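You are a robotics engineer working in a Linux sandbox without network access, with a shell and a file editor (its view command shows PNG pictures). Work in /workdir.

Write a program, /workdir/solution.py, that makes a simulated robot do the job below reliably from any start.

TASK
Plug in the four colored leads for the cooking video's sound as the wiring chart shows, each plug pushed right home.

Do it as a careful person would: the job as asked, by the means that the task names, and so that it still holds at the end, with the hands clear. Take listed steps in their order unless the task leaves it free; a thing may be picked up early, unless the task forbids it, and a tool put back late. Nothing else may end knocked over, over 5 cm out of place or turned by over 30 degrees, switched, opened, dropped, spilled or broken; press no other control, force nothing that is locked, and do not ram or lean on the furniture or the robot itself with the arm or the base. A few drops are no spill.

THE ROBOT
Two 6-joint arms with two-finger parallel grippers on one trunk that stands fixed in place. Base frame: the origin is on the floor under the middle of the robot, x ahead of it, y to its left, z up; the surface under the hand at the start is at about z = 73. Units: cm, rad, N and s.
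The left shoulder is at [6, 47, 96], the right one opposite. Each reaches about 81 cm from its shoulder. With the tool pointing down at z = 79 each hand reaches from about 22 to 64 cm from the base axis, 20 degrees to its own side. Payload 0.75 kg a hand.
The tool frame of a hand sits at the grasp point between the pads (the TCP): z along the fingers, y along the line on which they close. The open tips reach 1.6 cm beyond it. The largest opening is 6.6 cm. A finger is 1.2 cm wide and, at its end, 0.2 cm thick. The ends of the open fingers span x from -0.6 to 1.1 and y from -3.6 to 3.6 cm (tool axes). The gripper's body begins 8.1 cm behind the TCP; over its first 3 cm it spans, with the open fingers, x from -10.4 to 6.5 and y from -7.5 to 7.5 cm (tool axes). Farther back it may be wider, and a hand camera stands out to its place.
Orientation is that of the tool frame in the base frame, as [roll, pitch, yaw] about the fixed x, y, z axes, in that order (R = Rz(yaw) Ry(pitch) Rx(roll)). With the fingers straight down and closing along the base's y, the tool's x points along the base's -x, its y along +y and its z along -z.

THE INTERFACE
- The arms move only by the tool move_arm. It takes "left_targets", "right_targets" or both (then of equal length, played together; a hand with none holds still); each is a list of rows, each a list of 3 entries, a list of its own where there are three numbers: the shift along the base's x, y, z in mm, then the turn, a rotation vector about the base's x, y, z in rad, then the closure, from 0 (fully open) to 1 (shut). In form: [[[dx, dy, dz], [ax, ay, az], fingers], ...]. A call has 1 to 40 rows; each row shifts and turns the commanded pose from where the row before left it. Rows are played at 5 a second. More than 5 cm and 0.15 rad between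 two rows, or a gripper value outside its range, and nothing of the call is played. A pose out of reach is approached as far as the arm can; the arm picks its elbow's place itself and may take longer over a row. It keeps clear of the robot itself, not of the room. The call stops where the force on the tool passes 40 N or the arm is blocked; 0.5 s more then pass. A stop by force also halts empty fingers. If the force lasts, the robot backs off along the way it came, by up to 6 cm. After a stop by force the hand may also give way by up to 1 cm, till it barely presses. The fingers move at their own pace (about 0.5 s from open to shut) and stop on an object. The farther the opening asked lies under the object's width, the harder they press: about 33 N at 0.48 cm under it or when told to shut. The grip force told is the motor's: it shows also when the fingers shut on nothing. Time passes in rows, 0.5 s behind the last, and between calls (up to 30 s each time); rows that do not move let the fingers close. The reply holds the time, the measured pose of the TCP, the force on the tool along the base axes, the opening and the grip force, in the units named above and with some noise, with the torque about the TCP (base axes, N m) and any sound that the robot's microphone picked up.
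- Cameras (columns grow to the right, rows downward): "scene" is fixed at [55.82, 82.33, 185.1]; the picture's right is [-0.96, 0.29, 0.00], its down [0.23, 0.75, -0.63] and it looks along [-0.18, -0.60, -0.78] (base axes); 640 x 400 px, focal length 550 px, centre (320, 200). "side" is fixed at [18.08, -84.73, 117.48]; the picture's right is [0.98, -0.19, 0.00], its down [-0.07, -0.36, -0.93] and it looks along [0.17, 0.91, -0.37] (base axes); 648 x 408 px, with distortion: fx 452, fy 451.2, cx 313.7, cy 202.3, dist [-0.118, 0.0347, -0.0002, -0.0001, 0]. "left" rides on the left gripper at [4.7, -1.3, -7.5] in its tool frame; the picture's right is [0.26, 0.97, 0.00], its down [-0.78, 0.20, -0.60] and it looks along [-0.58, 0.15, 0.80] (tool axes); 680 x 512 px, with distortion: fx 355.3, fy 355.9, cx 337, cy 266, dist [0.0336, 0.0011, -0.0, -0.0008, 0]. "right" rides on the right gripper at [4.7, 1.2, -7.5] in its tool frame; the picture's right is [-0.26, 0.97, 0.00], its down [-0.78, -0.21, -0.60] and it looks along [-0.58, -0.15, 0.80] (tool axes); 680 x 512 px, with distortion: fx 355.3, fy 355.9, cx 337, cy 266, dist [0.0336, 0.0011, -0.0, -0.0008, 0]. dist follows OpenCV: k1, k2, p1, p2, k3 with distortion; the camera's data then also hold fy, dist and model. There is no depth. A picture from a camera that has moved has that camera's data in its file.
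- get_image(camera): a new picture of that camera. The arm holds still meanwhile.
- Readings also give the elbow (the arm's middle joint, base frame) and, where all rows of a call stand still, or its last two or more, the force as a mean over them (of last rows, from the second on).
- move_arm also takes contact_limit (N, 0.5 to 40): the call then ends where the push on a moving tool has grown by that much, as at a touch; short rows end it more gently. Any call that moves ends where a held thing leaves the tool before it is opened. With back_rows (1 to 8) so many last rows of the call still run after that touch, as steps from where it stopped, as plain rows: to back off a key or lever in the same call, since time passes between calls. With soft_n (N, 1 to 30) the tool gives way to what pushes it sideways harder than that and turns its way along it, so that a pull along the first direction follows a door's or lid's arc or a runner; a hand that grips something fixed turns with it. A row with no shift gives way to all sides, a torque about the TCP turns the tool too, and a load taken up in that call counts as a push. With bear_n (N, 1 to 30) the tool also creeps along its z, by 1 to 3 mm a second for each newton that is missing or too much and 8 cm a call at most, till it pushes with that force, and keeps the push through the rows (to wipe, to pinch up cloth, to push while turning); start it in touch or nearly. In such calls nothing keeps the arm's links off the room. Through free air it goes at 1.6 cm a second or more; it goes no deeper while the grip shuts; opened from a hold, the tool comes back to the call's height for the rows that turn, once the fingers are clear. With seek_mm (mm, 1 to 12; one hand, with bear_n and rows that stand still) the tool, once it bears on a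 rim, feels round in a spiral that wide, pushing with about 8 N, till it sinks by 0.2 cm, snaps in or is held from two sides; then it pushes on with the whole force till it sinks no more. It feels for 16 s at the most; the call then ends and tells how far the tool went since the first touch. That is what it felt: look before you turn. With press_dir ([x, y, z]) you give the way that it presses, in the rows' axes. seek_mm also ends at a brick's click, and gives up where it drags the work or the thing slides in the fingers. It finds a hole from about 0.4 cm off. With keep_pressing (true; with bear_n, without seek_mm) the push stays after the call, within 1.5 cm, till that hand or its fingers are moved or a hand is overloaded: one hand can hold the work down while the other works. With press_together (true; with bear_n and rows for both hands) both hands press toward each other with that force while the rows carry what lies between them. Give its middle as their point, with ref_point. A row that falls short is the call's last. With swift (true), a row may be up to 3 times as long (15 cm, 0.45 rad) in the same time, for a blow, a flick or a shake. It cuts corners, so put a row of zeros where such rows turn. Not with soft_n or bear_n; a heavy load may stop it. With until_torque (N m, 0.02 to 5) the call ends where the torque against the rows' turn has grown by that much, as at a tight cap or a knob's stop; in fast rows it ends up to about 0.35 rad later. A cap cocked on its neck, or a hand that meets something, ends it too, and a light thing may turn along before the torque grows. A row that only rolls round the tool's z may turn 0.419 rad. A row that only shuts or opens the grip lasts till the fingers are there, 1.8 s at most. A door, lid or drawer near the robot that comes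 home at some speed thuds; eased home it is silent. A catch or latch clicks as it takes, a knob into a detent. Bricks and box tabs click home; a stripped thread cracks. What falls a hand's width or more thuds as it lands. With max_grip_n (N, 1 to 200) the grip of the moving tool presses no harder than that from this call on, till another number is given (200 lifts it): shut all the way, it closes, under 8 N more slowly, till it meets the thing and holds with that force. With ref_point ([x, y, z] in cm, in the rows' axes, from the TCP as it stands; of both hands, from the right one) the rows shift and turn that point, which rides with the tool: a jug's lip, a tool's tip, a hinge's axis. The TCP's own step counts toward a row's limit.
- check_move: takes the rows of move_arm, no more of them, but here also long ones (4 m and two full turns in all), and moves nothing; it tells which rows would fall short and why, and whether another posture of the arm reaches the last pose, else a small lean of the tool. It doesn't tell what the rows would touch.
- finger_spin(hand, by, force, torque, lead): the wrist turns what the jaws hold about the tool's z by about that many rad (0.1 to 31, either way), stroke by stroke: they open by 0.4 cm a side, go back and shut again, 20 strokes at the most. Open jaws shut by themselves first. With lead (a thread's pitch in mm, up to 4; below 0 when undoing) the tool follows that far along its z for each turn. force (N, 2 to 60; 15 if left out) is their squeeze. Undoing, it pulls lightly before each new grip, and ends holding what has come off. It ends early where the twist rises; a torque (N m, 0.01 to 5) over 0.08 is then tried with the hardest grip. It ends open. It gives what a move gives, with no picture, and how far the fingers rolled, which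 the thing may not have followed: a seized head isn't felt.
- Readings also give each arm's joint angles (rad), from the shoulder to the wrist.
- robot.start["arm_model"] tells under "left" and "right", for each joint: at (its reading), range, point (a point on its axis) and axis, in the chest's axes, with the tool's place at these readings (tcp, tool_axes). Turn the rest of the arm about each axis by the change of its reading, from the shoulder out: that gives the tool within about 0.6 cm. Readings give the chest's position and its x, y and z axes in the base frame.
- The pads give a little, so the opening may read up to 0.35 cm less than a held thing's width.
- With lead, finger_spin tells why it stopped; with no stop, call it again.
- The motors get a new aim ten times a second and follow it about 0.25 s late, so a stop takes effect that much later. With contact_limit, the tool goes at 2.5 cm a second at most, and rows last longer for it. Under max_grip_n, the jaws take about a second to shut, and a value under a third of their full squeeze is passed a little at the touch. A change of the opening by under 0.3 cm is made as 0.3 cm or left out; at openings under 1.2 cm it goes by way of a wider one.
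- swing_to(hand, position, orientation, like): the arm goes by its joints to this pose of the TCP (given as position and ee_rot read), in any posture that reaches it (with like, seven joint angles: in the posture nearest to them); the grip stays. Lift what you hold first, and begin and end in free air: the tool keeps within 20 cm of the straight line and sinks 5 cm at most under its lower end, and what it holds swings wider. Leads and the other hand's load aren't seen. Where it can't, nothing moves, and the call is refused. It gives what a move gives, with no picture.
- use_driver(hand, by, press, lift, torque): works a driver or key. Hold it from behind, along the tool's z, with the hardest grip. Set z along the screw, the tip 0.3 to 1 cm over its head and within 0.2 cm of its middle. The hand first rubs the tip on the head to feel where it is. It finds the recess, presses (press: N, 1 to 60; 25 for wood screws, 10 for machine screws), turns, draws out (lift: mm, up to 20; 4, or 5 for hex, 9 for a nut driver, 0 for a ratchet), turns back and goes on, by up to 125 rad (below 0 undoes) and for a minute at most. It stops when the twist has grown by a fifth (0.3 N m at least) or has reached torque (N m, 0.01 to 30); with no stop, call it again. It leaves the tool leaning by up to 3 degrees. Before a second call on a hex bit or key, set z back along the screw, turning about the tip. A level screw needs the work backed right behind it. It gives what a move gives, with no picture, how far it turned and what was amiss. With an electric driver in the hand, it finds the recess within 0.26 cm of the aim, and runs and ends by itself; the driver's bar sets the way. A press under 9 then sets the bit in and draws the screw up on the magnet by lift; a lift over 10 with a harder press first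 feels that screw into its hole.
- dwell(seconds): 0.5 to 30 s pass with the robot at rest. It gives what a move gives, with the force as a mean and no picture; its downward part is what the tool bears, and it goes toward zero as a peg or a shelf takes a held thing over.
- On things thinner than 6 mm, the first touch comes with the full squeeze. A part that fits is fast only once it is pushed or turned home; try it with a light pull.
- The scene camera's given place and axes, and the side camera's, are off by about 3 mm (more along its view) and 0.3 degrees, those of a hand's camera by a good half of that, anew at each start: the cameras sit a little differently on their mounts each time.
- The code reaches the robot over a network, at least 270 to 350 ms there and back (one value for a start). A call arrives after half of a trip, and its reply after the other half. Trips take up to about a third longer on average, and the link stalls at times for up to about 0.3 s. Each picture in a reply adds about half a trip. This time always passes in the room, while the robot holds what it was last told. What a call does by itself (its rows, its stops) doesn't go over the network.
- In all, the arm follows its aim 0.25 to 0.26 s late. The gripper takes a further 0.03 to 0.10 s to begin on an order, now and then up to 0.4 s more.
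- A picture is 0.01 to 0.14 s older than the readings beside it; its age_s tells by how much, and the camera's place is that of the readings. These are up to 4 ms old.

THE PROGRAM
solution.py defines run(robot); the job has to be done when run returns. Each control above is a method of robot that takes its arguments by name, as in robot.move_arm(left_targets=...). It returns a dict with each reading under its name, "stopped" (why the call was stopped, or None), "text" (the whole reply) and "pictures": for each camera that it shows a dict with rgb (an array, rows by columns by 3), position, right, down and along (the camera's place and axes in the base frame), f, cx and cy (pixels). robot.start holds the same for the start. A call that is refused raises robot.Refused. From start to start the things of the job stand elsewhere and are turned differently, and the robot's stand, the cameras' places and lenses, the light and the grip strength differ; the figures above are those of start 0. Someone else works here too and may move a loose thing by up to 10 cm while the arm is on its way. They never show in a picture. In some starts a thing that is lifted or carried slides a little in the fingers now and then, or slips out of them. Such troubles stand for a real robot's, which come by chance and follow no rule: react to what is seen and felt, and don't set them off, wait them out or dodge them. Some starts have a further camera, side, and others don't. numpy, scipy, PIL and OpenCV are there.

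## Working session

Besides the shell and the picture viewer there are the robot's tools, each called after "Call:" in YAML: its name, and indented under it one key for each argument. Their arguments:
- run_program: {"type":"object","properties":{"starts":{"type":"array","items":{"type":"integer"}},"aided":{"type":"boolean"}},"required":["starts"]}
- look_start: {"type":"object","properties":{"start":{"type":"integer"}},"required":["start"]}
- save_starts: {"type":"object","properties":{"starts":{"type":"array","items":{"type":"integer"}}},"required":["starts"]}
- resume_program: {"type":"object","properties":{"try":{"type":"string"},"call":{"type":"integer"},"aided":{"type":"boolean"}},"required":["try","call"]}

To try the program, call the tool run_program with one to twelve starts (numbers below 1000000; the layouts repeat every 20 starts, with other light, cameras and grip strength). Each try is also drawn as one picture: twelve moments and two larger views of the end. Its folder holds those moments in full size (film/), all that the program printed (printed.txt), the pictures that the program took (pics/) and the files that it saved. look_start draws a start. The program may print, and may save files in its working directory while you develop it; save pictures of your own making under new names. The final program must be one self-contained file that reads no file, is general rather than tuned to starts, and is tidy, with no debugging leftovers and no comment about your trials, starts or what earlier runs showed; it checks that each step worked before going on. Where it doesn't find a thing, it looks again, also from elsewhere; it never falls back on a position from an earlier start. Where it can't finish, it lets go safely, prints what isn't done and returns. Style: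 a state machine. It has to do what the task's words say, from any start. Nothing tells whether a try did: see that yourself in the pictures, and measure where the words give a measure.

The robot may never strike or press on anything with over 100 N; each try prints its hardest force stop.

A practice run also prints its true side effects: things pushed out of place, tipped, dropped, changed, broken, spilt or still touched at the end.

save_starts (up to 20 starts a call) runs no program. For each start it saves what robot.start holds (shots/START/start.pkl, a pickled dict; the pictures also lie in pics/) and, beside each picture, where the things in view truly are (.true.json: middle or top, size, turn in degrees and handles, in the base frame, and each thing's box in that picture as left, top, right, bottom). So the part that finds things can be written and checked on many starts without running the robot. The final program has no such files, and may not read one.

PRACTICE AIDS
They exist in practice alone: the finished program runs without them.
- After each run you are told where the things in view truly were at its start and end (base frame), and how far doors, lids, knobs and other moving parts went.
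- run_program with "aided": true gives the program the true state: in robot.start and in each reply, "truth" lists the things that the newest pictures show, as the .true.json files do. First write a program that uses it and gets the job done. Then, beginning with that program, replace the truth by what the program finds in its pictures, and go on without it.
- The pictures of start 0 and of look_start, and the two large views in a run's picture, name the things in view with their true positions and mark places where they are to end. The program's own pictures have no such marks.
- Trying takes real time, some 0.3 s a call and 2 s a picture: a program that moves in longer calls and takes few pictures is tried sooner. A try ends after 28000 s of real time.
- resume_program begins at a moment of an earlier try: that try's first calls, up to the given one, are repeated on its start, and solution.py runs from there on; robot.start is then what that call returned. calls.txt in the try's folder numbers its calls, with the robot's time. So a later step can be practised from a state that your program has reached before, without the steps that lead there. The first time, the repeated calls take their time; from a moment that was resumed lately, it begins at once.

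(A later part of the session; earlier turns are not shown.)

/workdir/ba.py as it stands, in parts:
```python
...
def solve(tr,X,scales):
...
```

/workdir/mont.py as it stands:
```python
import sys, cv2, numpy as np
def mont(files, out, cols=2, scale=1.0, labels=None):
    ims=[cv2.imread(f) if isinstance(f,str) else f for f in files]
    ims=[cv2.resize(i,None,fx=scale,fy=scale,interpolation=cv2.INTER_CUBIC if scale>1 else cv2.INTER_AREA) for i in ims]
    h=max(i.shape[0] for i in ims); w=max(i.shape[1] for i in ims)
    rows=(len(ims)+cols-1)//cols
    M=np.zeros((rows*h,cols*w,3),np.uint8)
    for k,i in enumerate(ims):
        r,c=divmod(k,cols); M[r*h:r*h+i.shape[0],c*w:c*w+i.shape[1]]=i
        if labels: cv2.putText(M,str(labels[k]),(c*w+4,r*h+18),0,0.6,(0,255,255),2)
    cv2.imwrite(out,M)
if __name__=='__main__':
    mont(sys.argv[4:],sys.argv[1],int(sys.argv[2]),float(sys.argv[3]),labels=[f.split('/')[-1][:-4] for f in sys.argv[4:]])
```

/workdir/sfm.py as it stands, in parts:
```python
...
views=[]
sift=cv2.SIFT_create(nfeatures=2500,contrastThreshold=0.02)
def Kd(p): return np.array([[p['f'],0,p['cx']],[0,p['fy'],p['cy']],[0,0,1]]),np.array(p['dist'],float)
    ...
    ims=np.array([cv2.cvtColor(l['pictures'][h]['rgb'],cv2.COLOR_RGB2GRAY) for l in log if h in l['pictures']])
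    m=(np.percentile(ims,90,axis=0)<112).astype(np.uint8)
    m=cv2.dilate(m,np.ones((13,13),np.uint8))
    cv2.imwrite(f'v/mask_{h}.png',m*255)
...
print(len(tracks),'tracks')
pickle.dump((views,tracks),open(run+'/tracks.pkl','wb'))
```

```bash
cd /workdir; cat > geo.py <<'E'
import numpy as np, cv2, pickle
from scipy.spatial.transform import Rotation as Rot
run='runs/003_start0'
views,tracks=pickle.load(open(run+'/tracks.pkl','rb'))
R,C,X=pickle.load(open(run+'/ba.pkl','rb'))
def Kd(p): return np.array([[p['f'],0,p['cx']],[0,p['fy'],p['cy']],[0,0,1]]),np.array(p['dist'],float)
def pic(i): return views[i]['l']['pictures'][views[i]['h']]
def rings(rgb):
    g=cv2.cvtColor(rgb,cv2.COLOR_RGB2GRAY)
    g=rgb.min(2)
    s=3; G=cv2.resize(g,None,fx=s,fy=s,interpolation=cv2.INTER_CUBIC)
    out=[]
    for th in range(70,200,12):
        cs,hi=cv2.findContours((G>th).astype(np.uint8),cv2.RETR_CCOMP,cv2.CHAIN_APPROX_NONE)
        if hi is None: continue
        for c,h in zip(cs,hi[0]):
            if h[3]>=0 or h[2]<0 or len(c)<30 or len(c)>700: continue
            k=cs[h[2]]
            if hi[0][h[2]][0]>=0 or len(k)<8: continue
            e=cv2.fitEllipse(c);f=cv2.fitEllipse(k)
            A=np.pi*e[1][0]*e[1][1]/4
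            if abs(cv2.contourArea(c)/A-1)>0.02: continue
            if np.hypot(e[0][0]-f[0][0],e[0][1]-f[0][1])>0.12*e[1][0]: continue
            ra=np.sqrt(f[1][0]*f[1][1]/e[1][0]/e[1][1])
            if not .2<ra<.62: continue
            out.append([(e[0][0]+.5)/s-.5,(e[0][1]+.5)/s-.5,e[1][0]/s,e[1][1]/s,ra])
    res=[]
    out=np.array(out).reshape(-1,5)
    while len(out):
        m=np.hypot(*(out[:,:2]-out[0,:2]).T)<3
        if m.sum()>=2: res.append(np.median(out[m],0))
        out=out[~m]
    return res
def ray(i,uv):
    xn=cv2.undistortPoints(np.array(uv,float).reshape(1,1,2),*Kd(pic(i))).ravel()
    d=R[i]@np.append(xn,1); return d/np.linalg.norm(d)
def tri(obs):
    A=np.zeros((3,3));b=np.zeros(3)
    for i,uv in obs:
        d=ray(i,uv);M=(np.eye(3)-np.outer(d,d));A+=M;b+=M@C[i]
    return np.linalg.solve(A,b)
def proj(i,P):
    q=(np.atleast_2d(P)-C[i])@R[i]
    return cv2.projectPoints(q,np.zeros(3),np.zeros(3),*Kd(pic(i)))[0].reshape(-1,2)
if __name__=='__main__':
    obs=[]
    for i in range(len(views)):
        for r in rings(pic(i)['rgb']):
            d=ray(i,r[:2]); P=C[i]+d*(53.5-C[i][0])/d[0]
            if 75<P[2]<79: obs.append((i,r,P))
    obs.sort(key=lambda o:o[2][1])
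    groups=[[obs[0]]]
    for o in obs[1:]:
        if o[2][1]-groups[-1][-1][2][1]>1.2: groups.append([])
        groups[-1].append(o)
    PP=[]
    for g in groups:
        if len(g)<3: continue
        P=tri([(i,r[:2]) for i,r,_ in g])
        e=[np.linalg.norm(proj(i,P)[0]-r[:2]) for i,r,_ in g]
        dia=[r[3]/355*((P-C[i])@R[i][:,2]) for i,r,_ in g]
        print(len(g),np.round(P,3),np.round(np.median(e),2),np.round(max(e),2),'dia',np.round(np.median(dia),3),'ratio',np.round(np.median([r[4] for _,r,_ in g]),3))
        PP.append(P)
    pickle.dump(np.array(PP),open('rings0.pkl','wb'))
    F=X[(abs(X[:,0]-np.mean(PP,0)[0])<0.6)&(X[:,2]>76)&(X[:,2]<81)]
    print(np.round(F[np.argsort(F[:,1])],2)[::3])
E
python3 geo.py
```

```text
9 [ 52.943 -29.191  78.192] 0.35 1.01 dia 1.344 ratio 0.521
14 [ 52.909 -19.703  78.144] 0.32 1.35 dia 1.361 ratio 0.402
14 [ 52.894 -14.964  78.118] 0.25 0.71 dia 1.341 ratio 0.405
9 [52.823 -5.765 78.085] 0.21 0.45 dia 1.355 ratio 0.524
10 [52.857 -0.829 78.02 ] 0.42 0.91 dia 1.355 ratio 0.422
7 [52.863  4.11  77.982] 0.24 0.41 dia 1.351 ratio 0.411
8 [52.84   9.063 77.964] 0.2 0.51 dia 1.717 ratio 0.493
12 [52.783 13.988 77.957] 0.27 0.64 dia 1.738 ratio 0.491
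15 [52.853 23.899 77.848] 0.4 1.7 dia 1.737 ratio 0.495
7 [52.887 34.871 77.78 ] 0.43 1.08 dia 1.747 ratio 0.487
[]
```

```bash
cd /workdir; cat > g2.py <<'E'
from geo import *
import matplotlib
E
python3 -c "import matplotlib; print(matplotlib.__version__)"; cat > g2.py <<'E'
from geo import *
from mont import mont
F=X[(X[:,0]<62)]
print(len(F)); print(np.round(F[np.argsort(F[:,0])],2)[:120])
E
python3 g2.py
```

```text
8
[[ 56.87  34.82  81.12]
 [ 57.95 -18.81  84.47]
 [ 57.96 -16.23  84.11]
 [ 57.97 -15.88  84.46]
 [ 57.98 -15.4   84.46]
 [ 58.04 -18.78  84.47]
 [ 58.08 -18.32  84.39]
 [ 58.91 -21.61  87.28]]Traceback (most recent call last):
  File "<string>", line 1, in <module>
    import matplotlib; print(matplotlib.__version__)
    ^^^^^^^^^^^^^^^^^
ModuleNotFoundError: No module named 'matplotlib'
```

```bash
cd /workdir; python3 - <<'E'
import cv2,numpy as np
from mont import mont
import pickle
log=pickle.load(open('runs/003_start0/log.pkl','rb'))[1:]
out=[]
for h in ('left','right'):
    ims=np.array([l['pictures'][h]['rgb'] for l in log if h in l['pictures']])
    out.append(np.percentile(ims,85,axis=0).astype(np.uint8)[...,::-1].copy())
for o in out:
    for x in range(0,680,50): cv2.line(o,(x,0),(x,512),(0,255,0) if x%100==0 else (0,100,0),1)
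    for y in range(0,512,50): cv2.line(o,(0,y),(680,y),(0,255,0) if y%100==0 else (0,100,0),1)
mont(out,'v/a.png',2,1.3)
E
```

```text
(no output)
```

View /workdir/v/a.png

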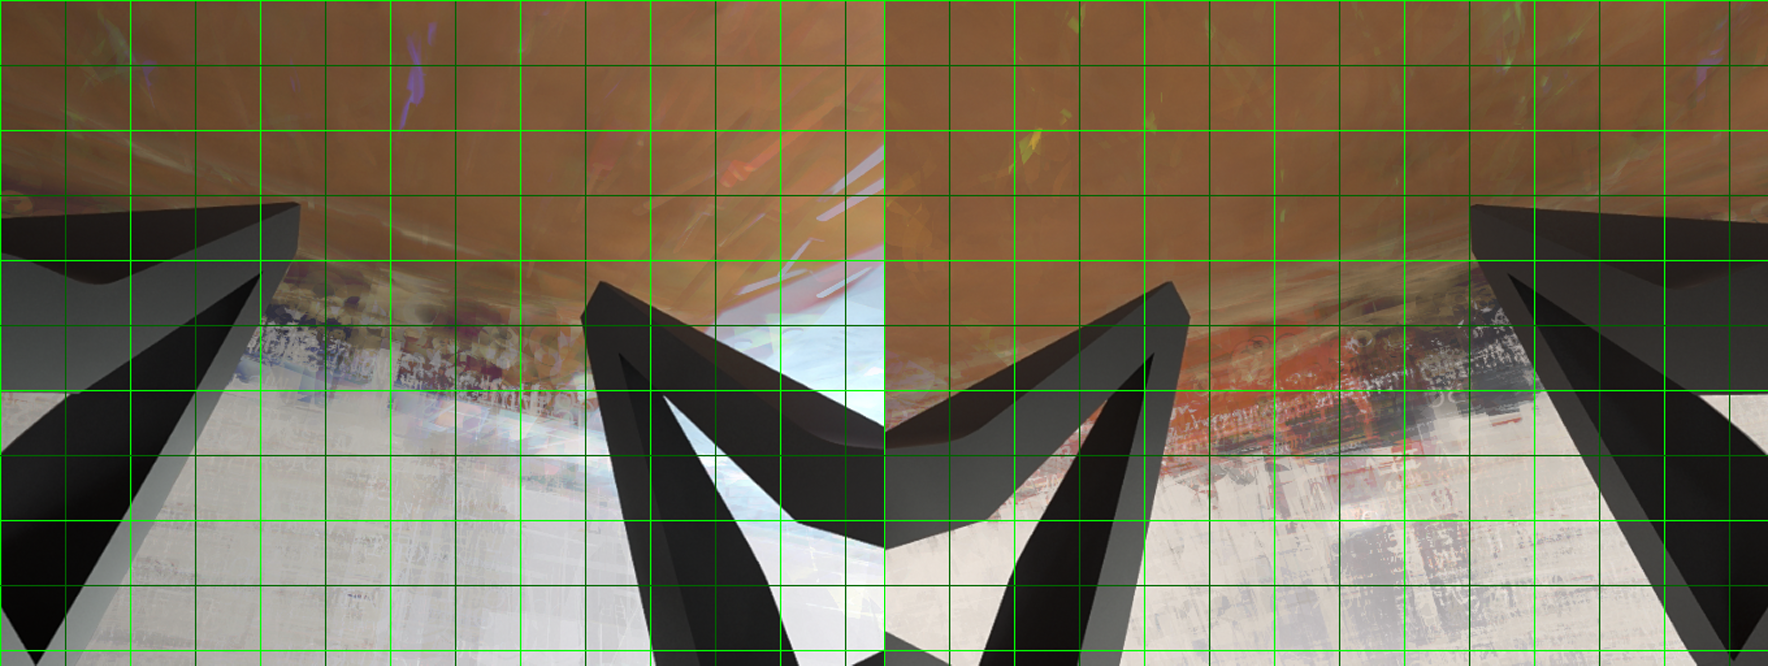

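```bash
cd /workdir; python3 - <<'E'
import re
s=open('sfm.py').read()
s=s.replace("""    m=(np.percentile(ims,90,axis=0)<112).astype(np.uint8)
""","""    m=np.zeros((512,680),np.uint8)
    for P in ([(0,165),(231,154),(231,195),(57,512),(0,512)],[(462,214),(680,327),(680,512),(503,512),(445,245)]):
        P=np.array(P)
        if h=='right': P[:,0]=680-P[:,0]
        cv2.fillPoly(m,[P],1)
""").replace("np.ones((13,13)","np.ones((17,17)").replace("nfeatures=2500,contrastThreshold=0.02","nfeatures=3000,contrastThreshold=0.012")
s=s.replace("pickle.dump((views,tracks)","""import ringdet
RY=np.array([-29.19,-19.70,-14.96,-5.77,-0.83,4.11,9.06,13.99,23.9,34.87])
kn=[t for t in pickle.load(open(run+'/log.pkl','rb'))[0]['truth'] if t['name']=='first mixer knob'][0]['centre']
ringobs=[]
for i,v in enumerate(views):
    p=v['l']['pictures'][v['h']]
    for r in ringdet.rings(p['rgb']):
        ringobs.append((i,r,cv2.undistortPoints(r[:2].reshape(1,1,2),*Kd(p)).ravel()))
pickle.dump(ringobs,open(run+'/ringobs.pkl','wb'))
pickle.dump((views,tracks)""")
open('sfm.py','w').write(s)
g=open('geo.py').read()
open('ringdet.py','w').write("import numpy as np, cv2\n"+g[g.index('def rings'):g.index('def ray')])
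E
python3 sfm.py runs/003_start0; python3 ba.py runs/003_start0; python3 geo.py
```

```text
994 tracks
[0.18902623 0.37010464 1.44312829] 989
[0.17271657 0.3459711  1.549705  ] 986
left [ 30.05   5.04 102.91] [-0.07  0.15 -0.08] [-0.86  0.28  2.06] 184 0.21
left [ 30.43  12.79 102.47] [-0.12  0.09 -0.19] [-1.05  0.14  2.16] 118 0.18
left [ 30.51  20.89 102.93] [-0.14 -0.01 -0.38] [-1.28  0.    2.2 ] 81 0.21
left [ 30.52  28.94 103.09] [-0.26 -0.44 -0.62] [-1.22 -0.37  2.45] 40 0.25
left [29.94 30.42 95.25] [-0.06 -0.31 -0.4 ] [-1.47 -0.15  2.67] 94 0.17
left [29.42 22.85 94.5 ] [ 0.09 -0.1  -0.41] [-1.34 -0.16  2.64] 102 0.18
left [29.89 12.21 94.47] [ 0.16  0.03 -0.25] [-1.08 -0.26  2.66] 173 0.17
left [29.91  4.1  94.23] [ 0.25  0.13 -0.11] [-1.05 -0.05  2.54] 176 0.2
left [29.71  3.04 86.58] [ 0.46  0.16 -0.07] [-1.31 -0.43  2.83] 393 0.15
left [29.31  9.11 85.87] [ 0.49  0.1  -0.14] [-1.27 -0.67  2.93] 306 0.13
left [29.4  15.03 86.03] [ 0.5   0.02 -0.19] [-1.29 -0.9   3.04] 211 0.16
left [29.48 21.   86.17] [ 0.56 -0.06 -0.28] [-1.26 -1.17  3.1 ] 144 0.14
left [29.38 26.84 86.34] [ 0.57 -0.12 -0.32] [-1.31 -1.4   3.13] 73 0.13
left [36.07 27.21 84.73] [ 0.54 -0.18 -0.19] [-1.19 -1.45  3.26] 47 0.23
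left [36.22 21.43 84.65] [ 0.39 -0.07  0.03] [-1.34 -0.94  3.13] 102 0.2
left [36.16 15.28 84.48] [ 0.45  0.06 -0.01] [-1.35 -0.83  3.03] 218 0.15
left [36.13  9.16 84.35] [0.44 0.09 0.04] [-1.35 -0.59  2.92] 259 0.14
left [36.4   3.43 84.24] [0.43 0.15 0.12] [-1.41 -0.39  2.79] 336 0.16
left [32.08 12.48 86.46] [ 0.3   0.05 -0.1 ] [-1.13 -0.12  2.84] 233 0.21
left [33.06 10.33 87.22] [ 0.45  0.15 -0.19] [-1.08 -0.91  2.8 ] 85 0.22
left [32.02 28.48 87.14] [ 0.16 -0.22 -0.31] [-1.24 -0.18  2.84] 130 0.22
left [32.94 18.3  87.37] [-0.02  0.92 -0.33] [-2.34 -2.07  1.19] 9 0.21
right [ 30.15 -25.14 103.35] [-0.63  0.37  0.16] [ 4.51  0.06 -0.19] 81 0.2
right [ 30.42 -17.22 103.31] [-0.62  0.22  0.29] [4.28 0.88 0.04] 161 0.19
right [ 30.49  -9.16 103.19] [-0.58  0.01  0.44] [4.09 1.52 0.44] 172 0.22
right [ 30.37  -1.04 102.93] [-0.46 -0.21  0.54] [3.84 2.04 1.15] 189 0.19
right [30.34  0.14 94.7 ] [-0.41 -0.07  0.35] [2.81 2.36 0.07] 209 0.17
right [30.   -7.52 93.92] [-0.38  0.06  0.29] [ 2.9   1.89 -0.64] 196 0.19
right [ 29.71 -17.85  94.41] [-0.35  0.16  0.24] [ 3.17  0.78 -1.18] 192 0.16
right [ 29.83 -25.87  94.85] [-0.33  0.33  0.09] [ 3.34 -0.11 -1.43] 133 0.2
right [ 29.94 -22.96  87.24] [-0.22  0.01 -0.05] [ 1.77  0.65 -2.4 ] 116 0.21
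right [ 29.57 -17.31  86.59] [-0.23 -0.07  0.02] [ 1.75  1.11 -2.23] 150 0.18
right [ 29.59 -11.46  86.52] [-0.19 -0.09  0.02] [ 1.73  1.52 -1.98] 214 0.16
right [29.52 -5.54 86.36] [-0.15 -0.18  0.08] [ 1.72  1.89 -1.58] 247 0.15
right [29.46  0.54 86.33] [-0.14 -0.21  0.14] [ 1.68  2.29 -1.09] 294 0.15
right [36.33  0.6  84.2 ] [-0.11 -0.25  0.29] [ 2.13  1.97 -0.88] 238 0.14
right [36.28 -5.35 83.48] [-0.1  -0.19  0.3 ] [ 2.13  1.57 -1.49] 209 0.16
right [ 36.25 -11.24  83.85] [-0.13 -0.18  0.23] [ 2.1   1.12 -1.89] 139 0.15
right [ 36.4  -17.01  84.27] [-0.16 -0.16  0.16] [ 2.08  0.7  -2.16] 79 0.21
right [ 36.36 -22.88  84.52] [-0.15 -0.11  0.11] [ 1.94  0.23 -2.37] 110 0.24
right [ 32.93 -13.87  87.44] [-0.36  0.07  0.14] [ 2.36  1.74 -1.7 ] 94 0.24
right [ 32.05 -24.36  87.26] [0.02 0.06 0.17] [ 2.53 -0.78 -2.42] 141 0.19
right [33.05 -2.2  87.19] [-0.32 -0.07  0.2 ] [ 2.36  2.51 -0.82] 78 0.33
right [ 31.98 -12.42  86.79] [-0.   -0.07  0.23] [ 2.49  0.39 -1.9 ] 240 0.22
9 [ 52.861 -29.156  78.174] 0.13 0.24 dia 1.345 ratio 0.521
14 [ 52.857 -19.679  78.127] 0.15 0.34 dia 1.359 ratio 0.402
14 [ 52.841 -14.942  78.104] 0.15 0.31 dia 1.342 ratio 0.405
9 [52.818 -5.744 78.061] 0.13 0.32 dia 1.357 ratio 0.524
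10 [52.845 -0.801 78.014] 0.23 0.99 dia 1.357 ratio 0.422
7 [52.823  4.15  78.014] 0.18 0.3 dia 1.351 ratio 0.411
8 [52.802  9.105 78.007] 0.13 0.31 dia 1.717 ratio 0.493
12 [52.8   14.05  77.975] 0.19 0.42 dia 1.743 ratio 0.491
15 [52.75  23.922 77.948] 0.25 3.48 dia 1.733 ratio 0.495
7 [52.735 34.73  77.896] 0.28 0.37 dia 1.723 ratio 0.487
[[ 52.8  -30.6   80.73]
 [ 52.8  -29.37  80.63]
 [ 52.86 -28.19  79.9 ]
 [ 52.55 -21.29  78.91]
 [ 52.84 -19.67  78.14]
 [ 52.86 -19.02  80.63]
 [ 52.82 -18.62  80.03]
 [ 52.85 -17.25  80.4 ]
 [ 52.77 -15.96  80.67]
 [ 52.82 -14.72  79.28]
 [ 52.8  -13.62  79.84]
 [ 52.78 -13.32  79.83]
 [ 53.29 -13.16  76.61]
 [ 52.8   -6.39  79.85]
 [ 52.78  -4.79  80.13]
 [ 52.82  -0.23  79.74]
 [ 52.78   2.01  80.4 ]
 [ 52.79   5.45  79.84]
 [ 52.74   7.77  80.27]
 [ 52.78   8.27  80.09]
 [ 52.77  12.71  79.73]
 [ 52.73  12.91  80.52]
 [ 52.81  14.35  80.66]
 [ 52.7   15.63  80.34]
 [ 52.71  22.98  80.25]
 [ 52.86  23.95  77.8 ]]
```

```bash
cd /workdir; cat > g2.py <<'E'
from geo import *
import geo
from mont import mont
PP=pickle.load(open('rings0.pkl','rb'))
F=X[(abs(X[:,0]-52.8)<0.15)&(X[:,2]>77.5)&(X[:,2]<81)]
ey=np.linalg.svd(PP-PP.mean(0))[2][0]; ey*=np.sign(ey[1])
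print('ey',ey, 'face fit',np.linalg.lstsq(np.c_[np.ones(len(F)),F[:,1],F[:,2]-78],F[:,0],rcond=None)[0],len(F))
def mask(h):
    m=np.zeros((512,680),np.uint8)
    for P in ([(0,165),(231,154),(231,195),(57,512),(0,512)],[(462,214),(680,327),(680,512),(503,512),(445,245)]):
        P=np.array(P)
        if h=='right': P[:,0]=680-P[:,0]
        cv2.fillPoly(m,[P],1)
    return 1-cv2.dilate(m,np.ones((7,7),np.uint8))
def ortho(o,u,v,nu,nv,res,idx):
    U,V=np.meshgrid(np.arange(nu)*res,np.arange(nv)*res)
    P=(o+U[...,None]*u+V[...,None]*v).reshape(-1,3)
    st=[]
    for i in idx:
        q=(P-C[i])@R[i]; p=pic(i)
        x=q[:,:2]/np.maximum(q[:,2:],1e-3); r2=(x**2).sum(1,keepdims=True); d=p['dist']
        xd=x*(1+d[0]*r2+d[1]*r2**2)+np.c_[2*d[2]*x[:,0]*x[:,1]+d[3]*(r2[:,0]+2*x[:,0]**2),d[2]*(r2[:,0]+2*x[:,1]**2)+2*d[3]*x[:,0]*x[:,1]]
        uv=(xd*[p['f'],p['fy']]+[p['cx'],p['cy']]).astype(np.float32).reshape(nv,nu,2)
        im=cv2.remap(p['rgb'],uv,None,cv2.INTER_CUBIC).astype(np.float32)
        m=cv2.remap(mask(views[i]['h']),uv,None,cv2.INTER_NEAREST)
        im[m==0]=np.nan; st.append(im)
    return np.nan_to_num(np.nanmedian(st,0)).astype(np.uint8)[...,::-1].copy()
if __name__=='__main__':
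  ims=[]
  for y0 in (42,16,-10):
    im=ortho(np.array([52.8,y0,84.]),np.array([0,-1,0]),np.array([0,0,-1]),1400,600,0.02,[i for i in range(44) if C[i][2]<90 and i!=21])
    for k in range(0,28,2): cv2.line(im,(k*50,0),(k*50,12),(0,255,0)); cv2.putText(im,str(y0-k),(k*50,28),0,.5,(0,255,0))
    for k in range(12): cv2.line(im,(0,k*50),(12,k*50),(0,255,0)); cv2.putText(im,str(84-k),(14,k*50+5),0,.5,(0,255,0))
    ims.append(im)
  mont(ims,'v/a.png',1,1)
E
python3 g2.py 2>/dev/null
```

```text
ey [-0.00202279  0.99998891 -0.00425225] face fit [ 5.28241646e+01 -2.12986368e-03 -2.05391184e-02] 74
```

View /workdir/v/a.png

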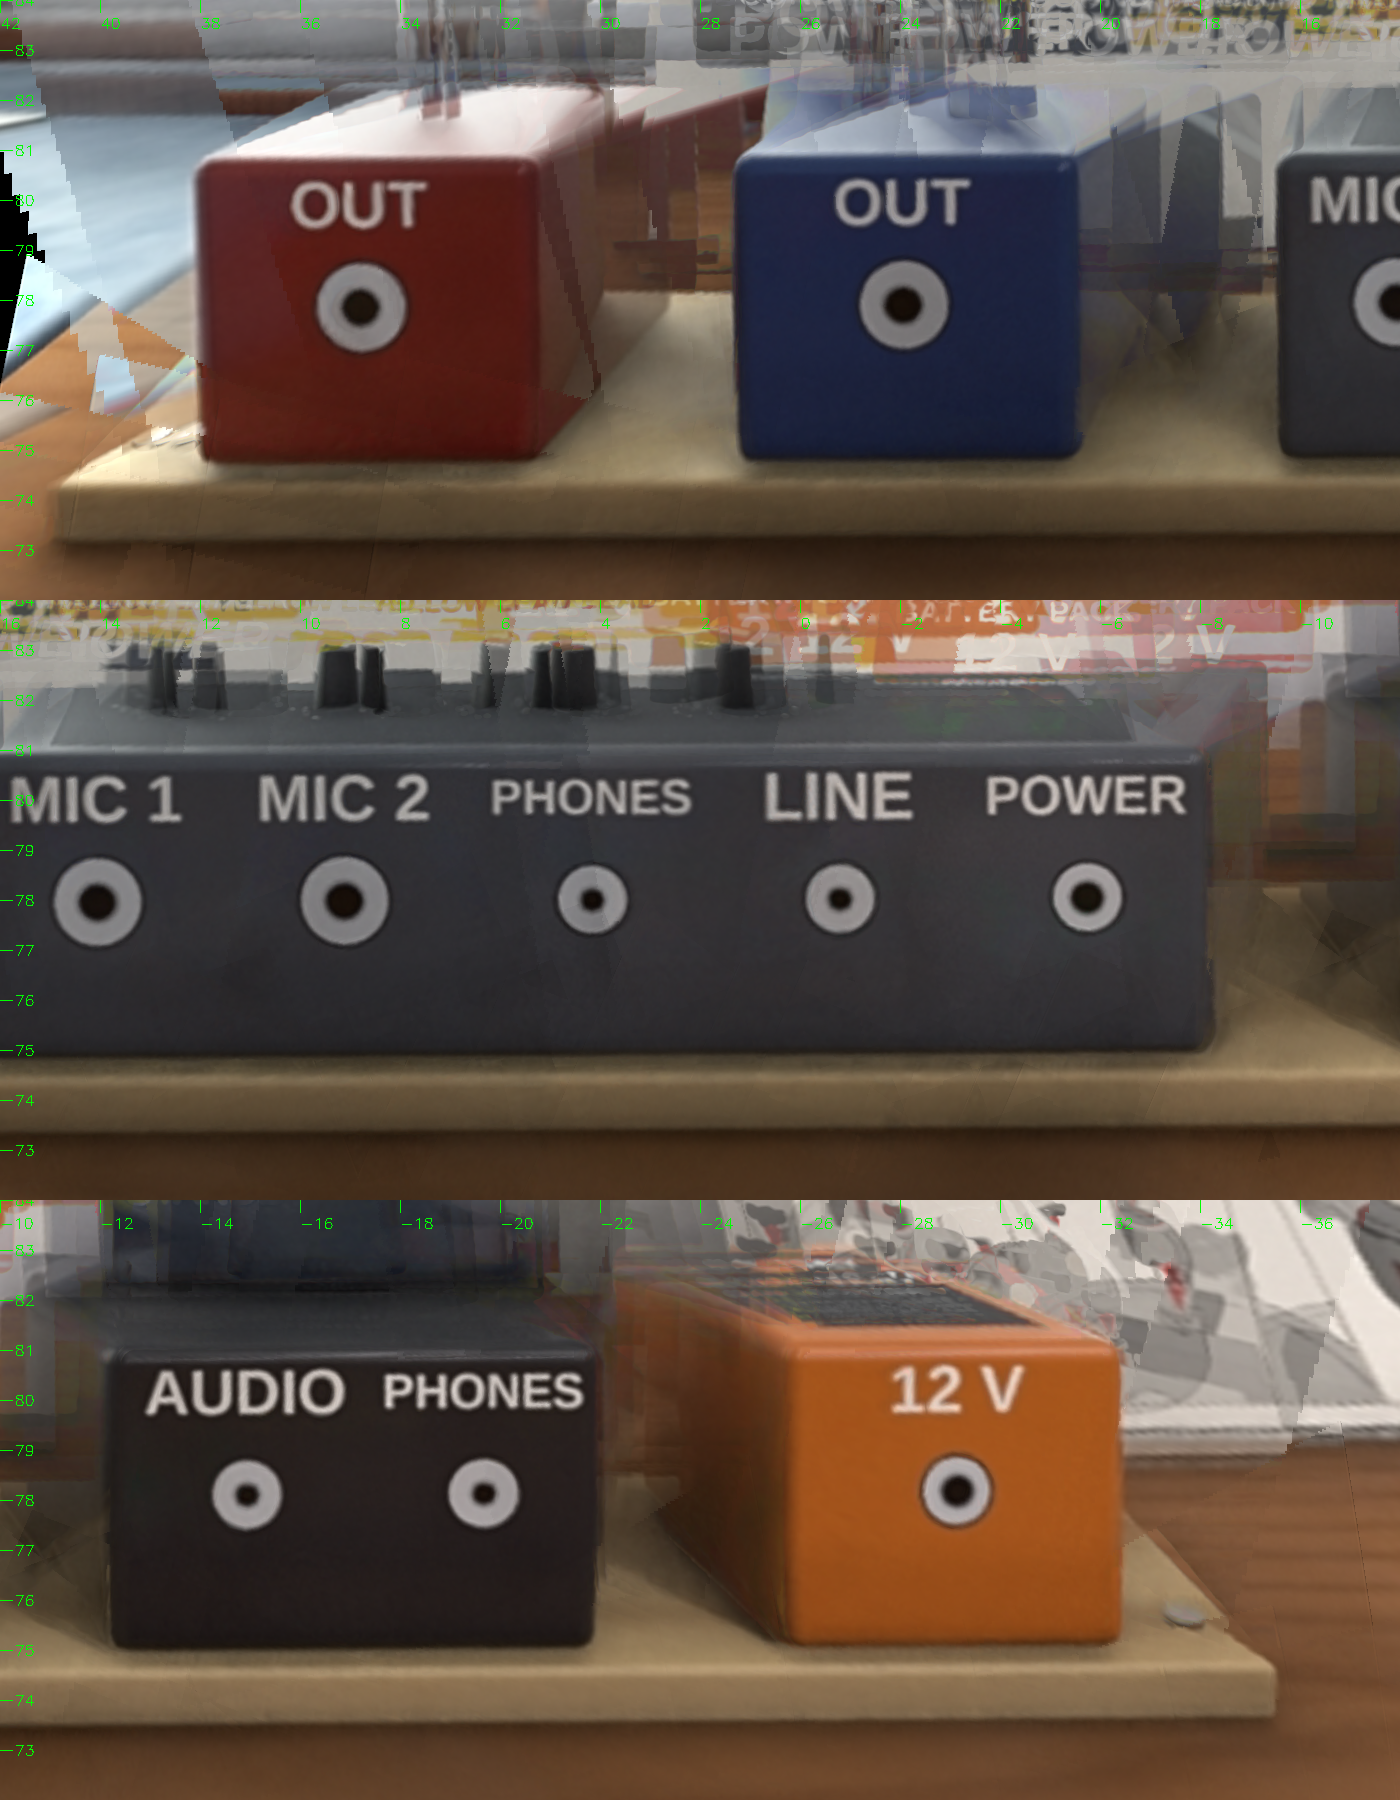

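```bash
cd /workdir; cat > g3.py <<'E'
from geo import *
from mont import mont
T=pickle.load(open('runs/003_start0/log.pkl','rb'))[0]['truth']
ims=[];lab=[]
for t in T:
    if 'plug' not in t['name']: continue
    c=np.array(t['centre'])+[0,0,.3]
    cand=[]
    for i in range(44):
        uv=proj(i,c)[0]; z=(c-C[i])@R[i][:,2]
        if z>3 and 60<uv[0]<620 and 45<uv[1]<170: cand.append((z,i,uv))
    cand.sort(key=lambda a:a[0])
    for z,i,uv in (cand[:1]+cand[len(cand)//2:len(cand)//2+1]):
        s=int(355*8/z)
        im=cv2.getRectSubPix(pic(i)['rgb'],(s,s),tuple(uv))
        ims.append(cv2.resize(im,(400,400),interpolation=cv2.INTER_CUBIC)[::-1,::-1,::-1]); lab.append(f'{i} {z:.0f}')
mont(ims,'v/a.png',4,1,lab)
E
python3 g3.py
```

```text
(no output)
```

View /workdir/v/a.png

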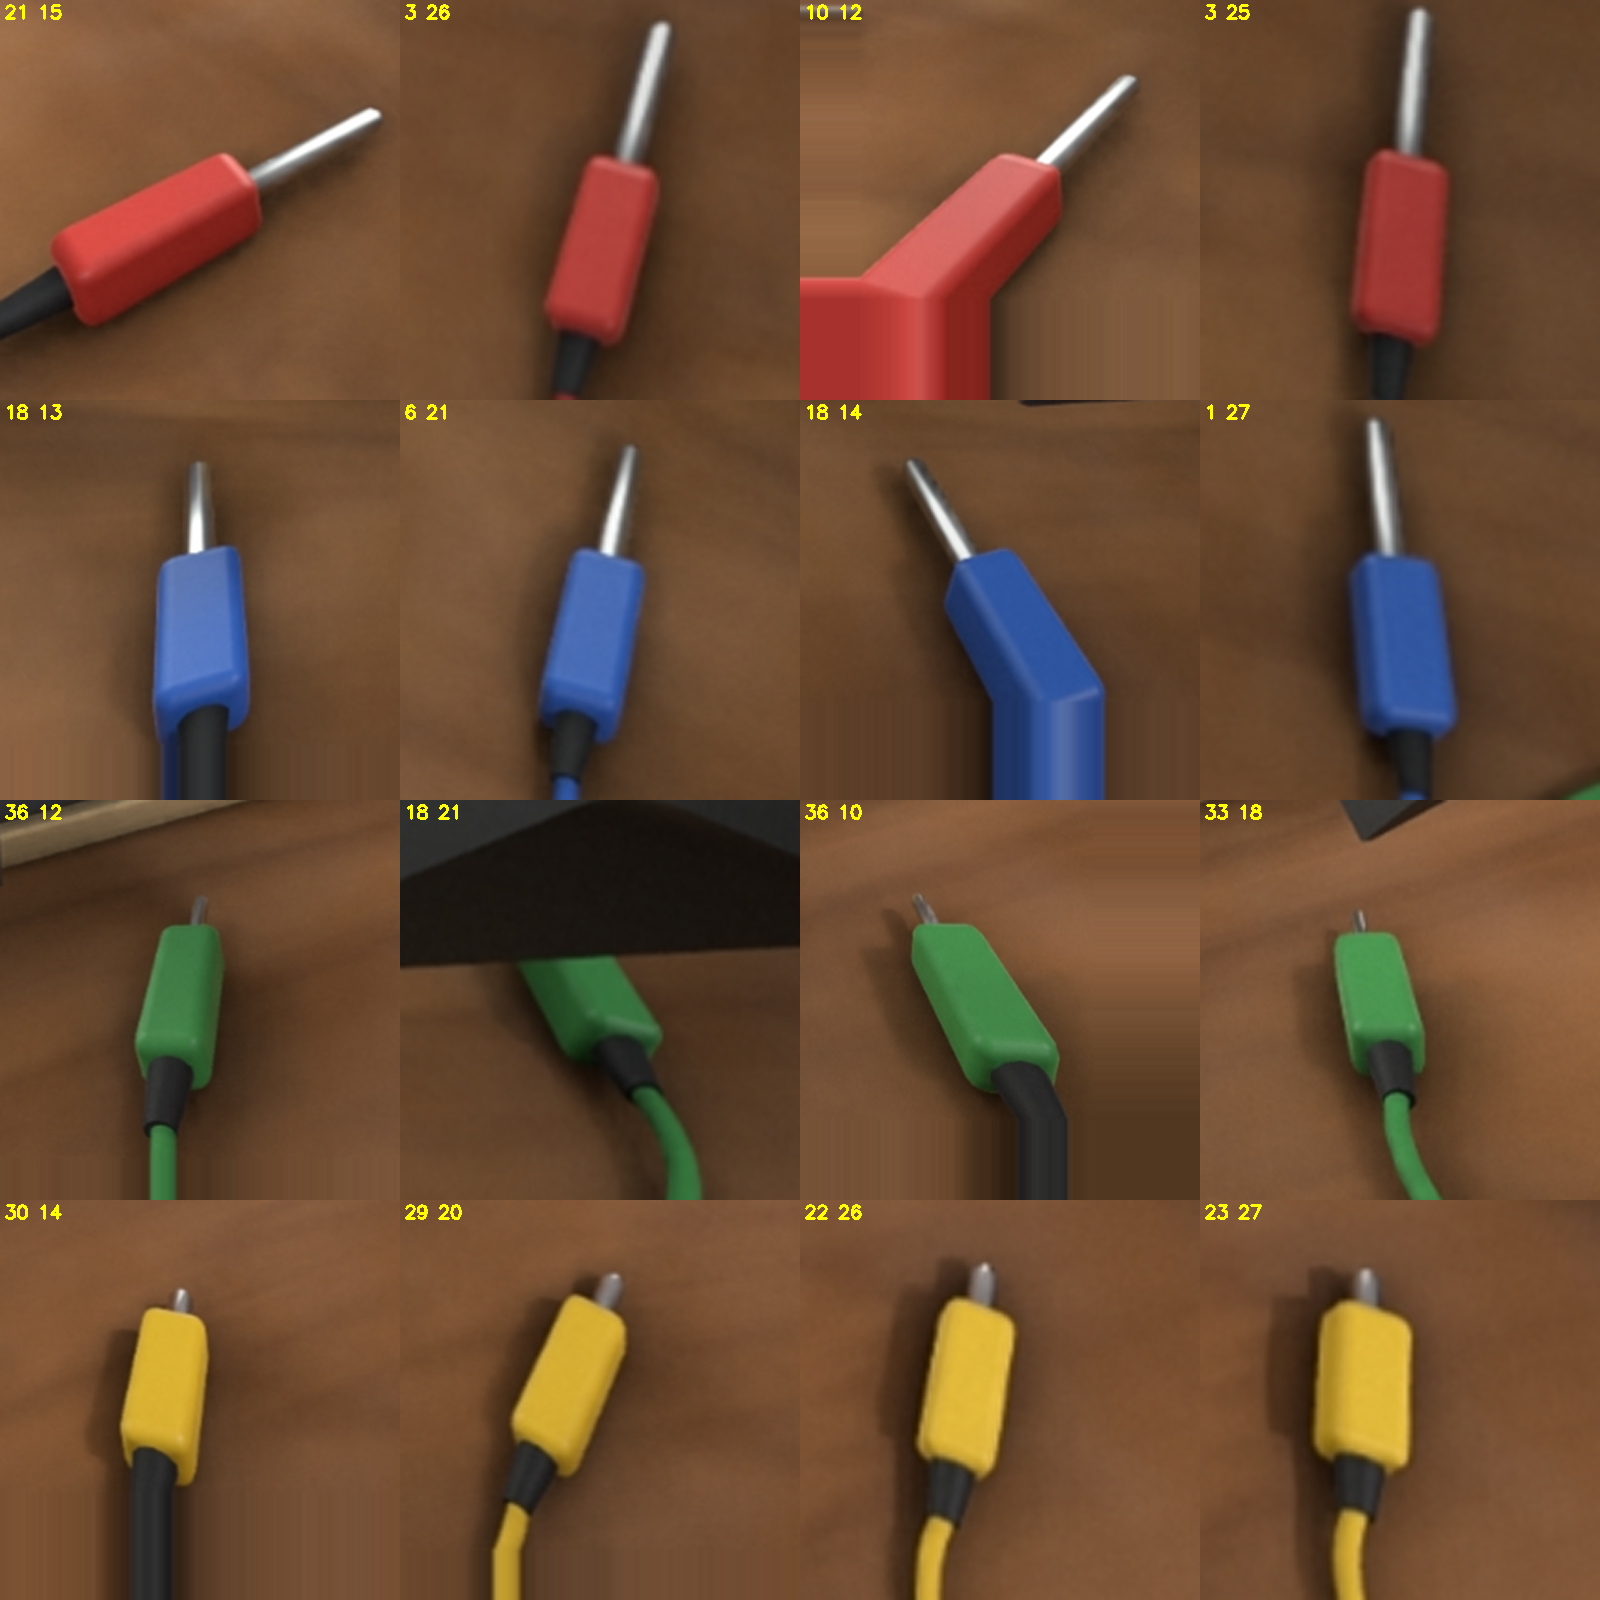

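```bash
cd /workdir; cat > g4.py <<'E'
from geo import *
from g2 import mask
from scipy.optimize import least_squares
T=pickle.load(open('runs/003_start0/log.pkl','rb'))[0]['truth']
def member(rgb,col):
    f=rgb.astype(np.float32)+8; r,g,b=f[...,0],f[...,1],f[...,2]
    if col=='red': return (np.log(r/g)-np.log(g/b)*1.0)-0.4
    if col=='blue': return np.log(b/r)-0.2
    if col=='green': return np.log(g/r)-0.1
    if col=='yellow': return np.log(g/b)-np.log(r/g)-0.45
dirs=np.array([(a,b,c) for a in (0,.5,1) for b in (0,.5,1) for c in (0,.5,1) if max(a,b,c)==1],float); dirs/=np.linalg.norm(dirs,axis=1)[:,None]
sg=np.array([(a,b,c) for a in (-1,1) for b in (-1,1) for c in (-1,1)])
def body(L,w,r): return ((np.array([L/2-r,w/2-r,w/2-r])+r*dirs)[None]*sg[:,None]).reshape(-1,3)
def sd(pts,P):
    H=P[cv2.convexHull(P.astype(np.float32),returnPoints=False).ravel()]
    e=np.roll(H,-1,0)-H; l=np.linalg.norm(e,axis=1); k=l>1e-4; n=np.c_[e[:,1],-e[:,0]][k]/l[k,None]
    return (pts@n.T-(H[k]*n).sum(1)).max(1)
res=[]
for t in T:
    if 'plug' not in t['name']: continue
    col=t['name'].split()[0]; yaw=np.radians(t['yaw']+90); w=t['size'][0]
    pin={'red':3,'blue':3,'green':1.4,'yellow':1.0}[col]
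    c=np.array(t['centre'])+[0,0,.3]-np.array([np.cos(yaw),np.sin(yaw),0])*(pin/2-.3)
    obs=[]
    for i in range(44):
        if i==21: continue
        Pb=proj(i,c+body(4.2,w+.3,.2)@Rot.from_euler('z',yaw).as_matrix().T); z=(c-C[i])@R[i][:,2]
        if z<5 or Pb.min()<3 or Pb[:,0].max()>676 or Pb[:,1].max()>500: continue
        if not mask(views[i]['h'])[Pb[:,1].astype(int),Pb[:,0].astype(int)].all(): continue
        x0,y0=np.maximum(Pb.min(0).astype(int)-8,0); x1,y1=Pb.max(0).astype(int)+8
        m=cv2.resize(member(pic(i)['rgb'][y0:y1,x0:x1],col),None,fx=4,fy=4,interpolation=cv2.INTER_LINEAR)
        cs,_=cv2.findContours((m>0).astype(np.uint8),cv2.RETR_EXTERNAL,cv2.CHAIN_APPROX_NONE)
        if not cs: continue
        k=max(cs,key=cv2.contourArea)[::4,0]
        obs.append((i,(k+.5)/4-.5+[x0,y0]))
    def f(p):
        B=p[:3]+body(*p[4:7])@Rot.from_euler('zy',[p[3],0]).as_matrix().T
        return np.concatenate([sd(k,proj(i,B))-p[7] for i,k in obs])
    p=np.r_[c,yaw,3.4,w,.2,0]
    for s in (3,1,.5):
        p=least_squares(f,p,loss='cauchy',f_scale=s,diff_step=None,x_scale=1,jac='3-point').x
    print(col,len(obs),np.round(p,3),np.round(np.degrees(p[3]),1),'truth',t['centre'],t['yaw']+90,'med',np.round(np.median(abs(f(p))),2))
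    res.append((col,p,t))
pickle.dump(res,open('plugs0.pkl','wb'))
E
time python3 g4.py
```

```text
ey [-0.00202279  0.99998891 -0.00425225] face fit [ 5.28241646e+01 -2.12986368e-03 -2.05391184e-02] 74
red 3 [35.973 31.748 73.825  0.077  2.994  1.602  0.354 -0.717] 4.4 truth [36.7, 32.1, 73.7] 4.0 med 0.2
red 5 [3.6452e+01 2.3977e+01 7.3696e+01 7.6000e-02 2.9450e+00 1.4930e+00
 3.1500e-01 2.6000e-02] 4.4 truth [37.2, 24.1, 73.7] 4.0 med 0.18
blue 11 [4.1317e+01 1.4624e+01 7.3852e+01 2.2700e-01 2.9900e+00 1.5070e+00
 3.4200e-01 1.0000e-02] 13.0 truth [42.0, 14.8, 73.7] 13.0 med 0.28
blue 4 [39.676  5.588 73.869  0.188  3.041  1.578  0.403 -0.221] 10.8 truth [40.4, 5.7, 73.8] 10.0 med 0.15
green 13 [45.591 -5.907 73.95  -0.373  2.985  1.308  0.328  0.092] -21.4 truth [45.5, -6.2, 73.6] -22.0 med 0.26
green 14 [ 42.445 -13.074  73.927  -0.404   2.944   1.288   0.302   0.133] -23.1 truth [42.3, -13.5, 73.6] -23.0 med 0.31
yellow 8 [ 39.427 -27.174  73.875  -0.653   2.477   1.179   1.161   1.72 ] -37.4 truth [39.0, -27.6, 73.6] -38.0 med 0.55
yellow 2 [ 34.532 -33.325  73.896  -0.66    2.564   1.152   0.193   2.473] -37.8 truth [34.1, -33.8, 73.6] -38.0 med 0.25
real	0m11.763s
user	0m16.267s
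sys	0m0.422s
```

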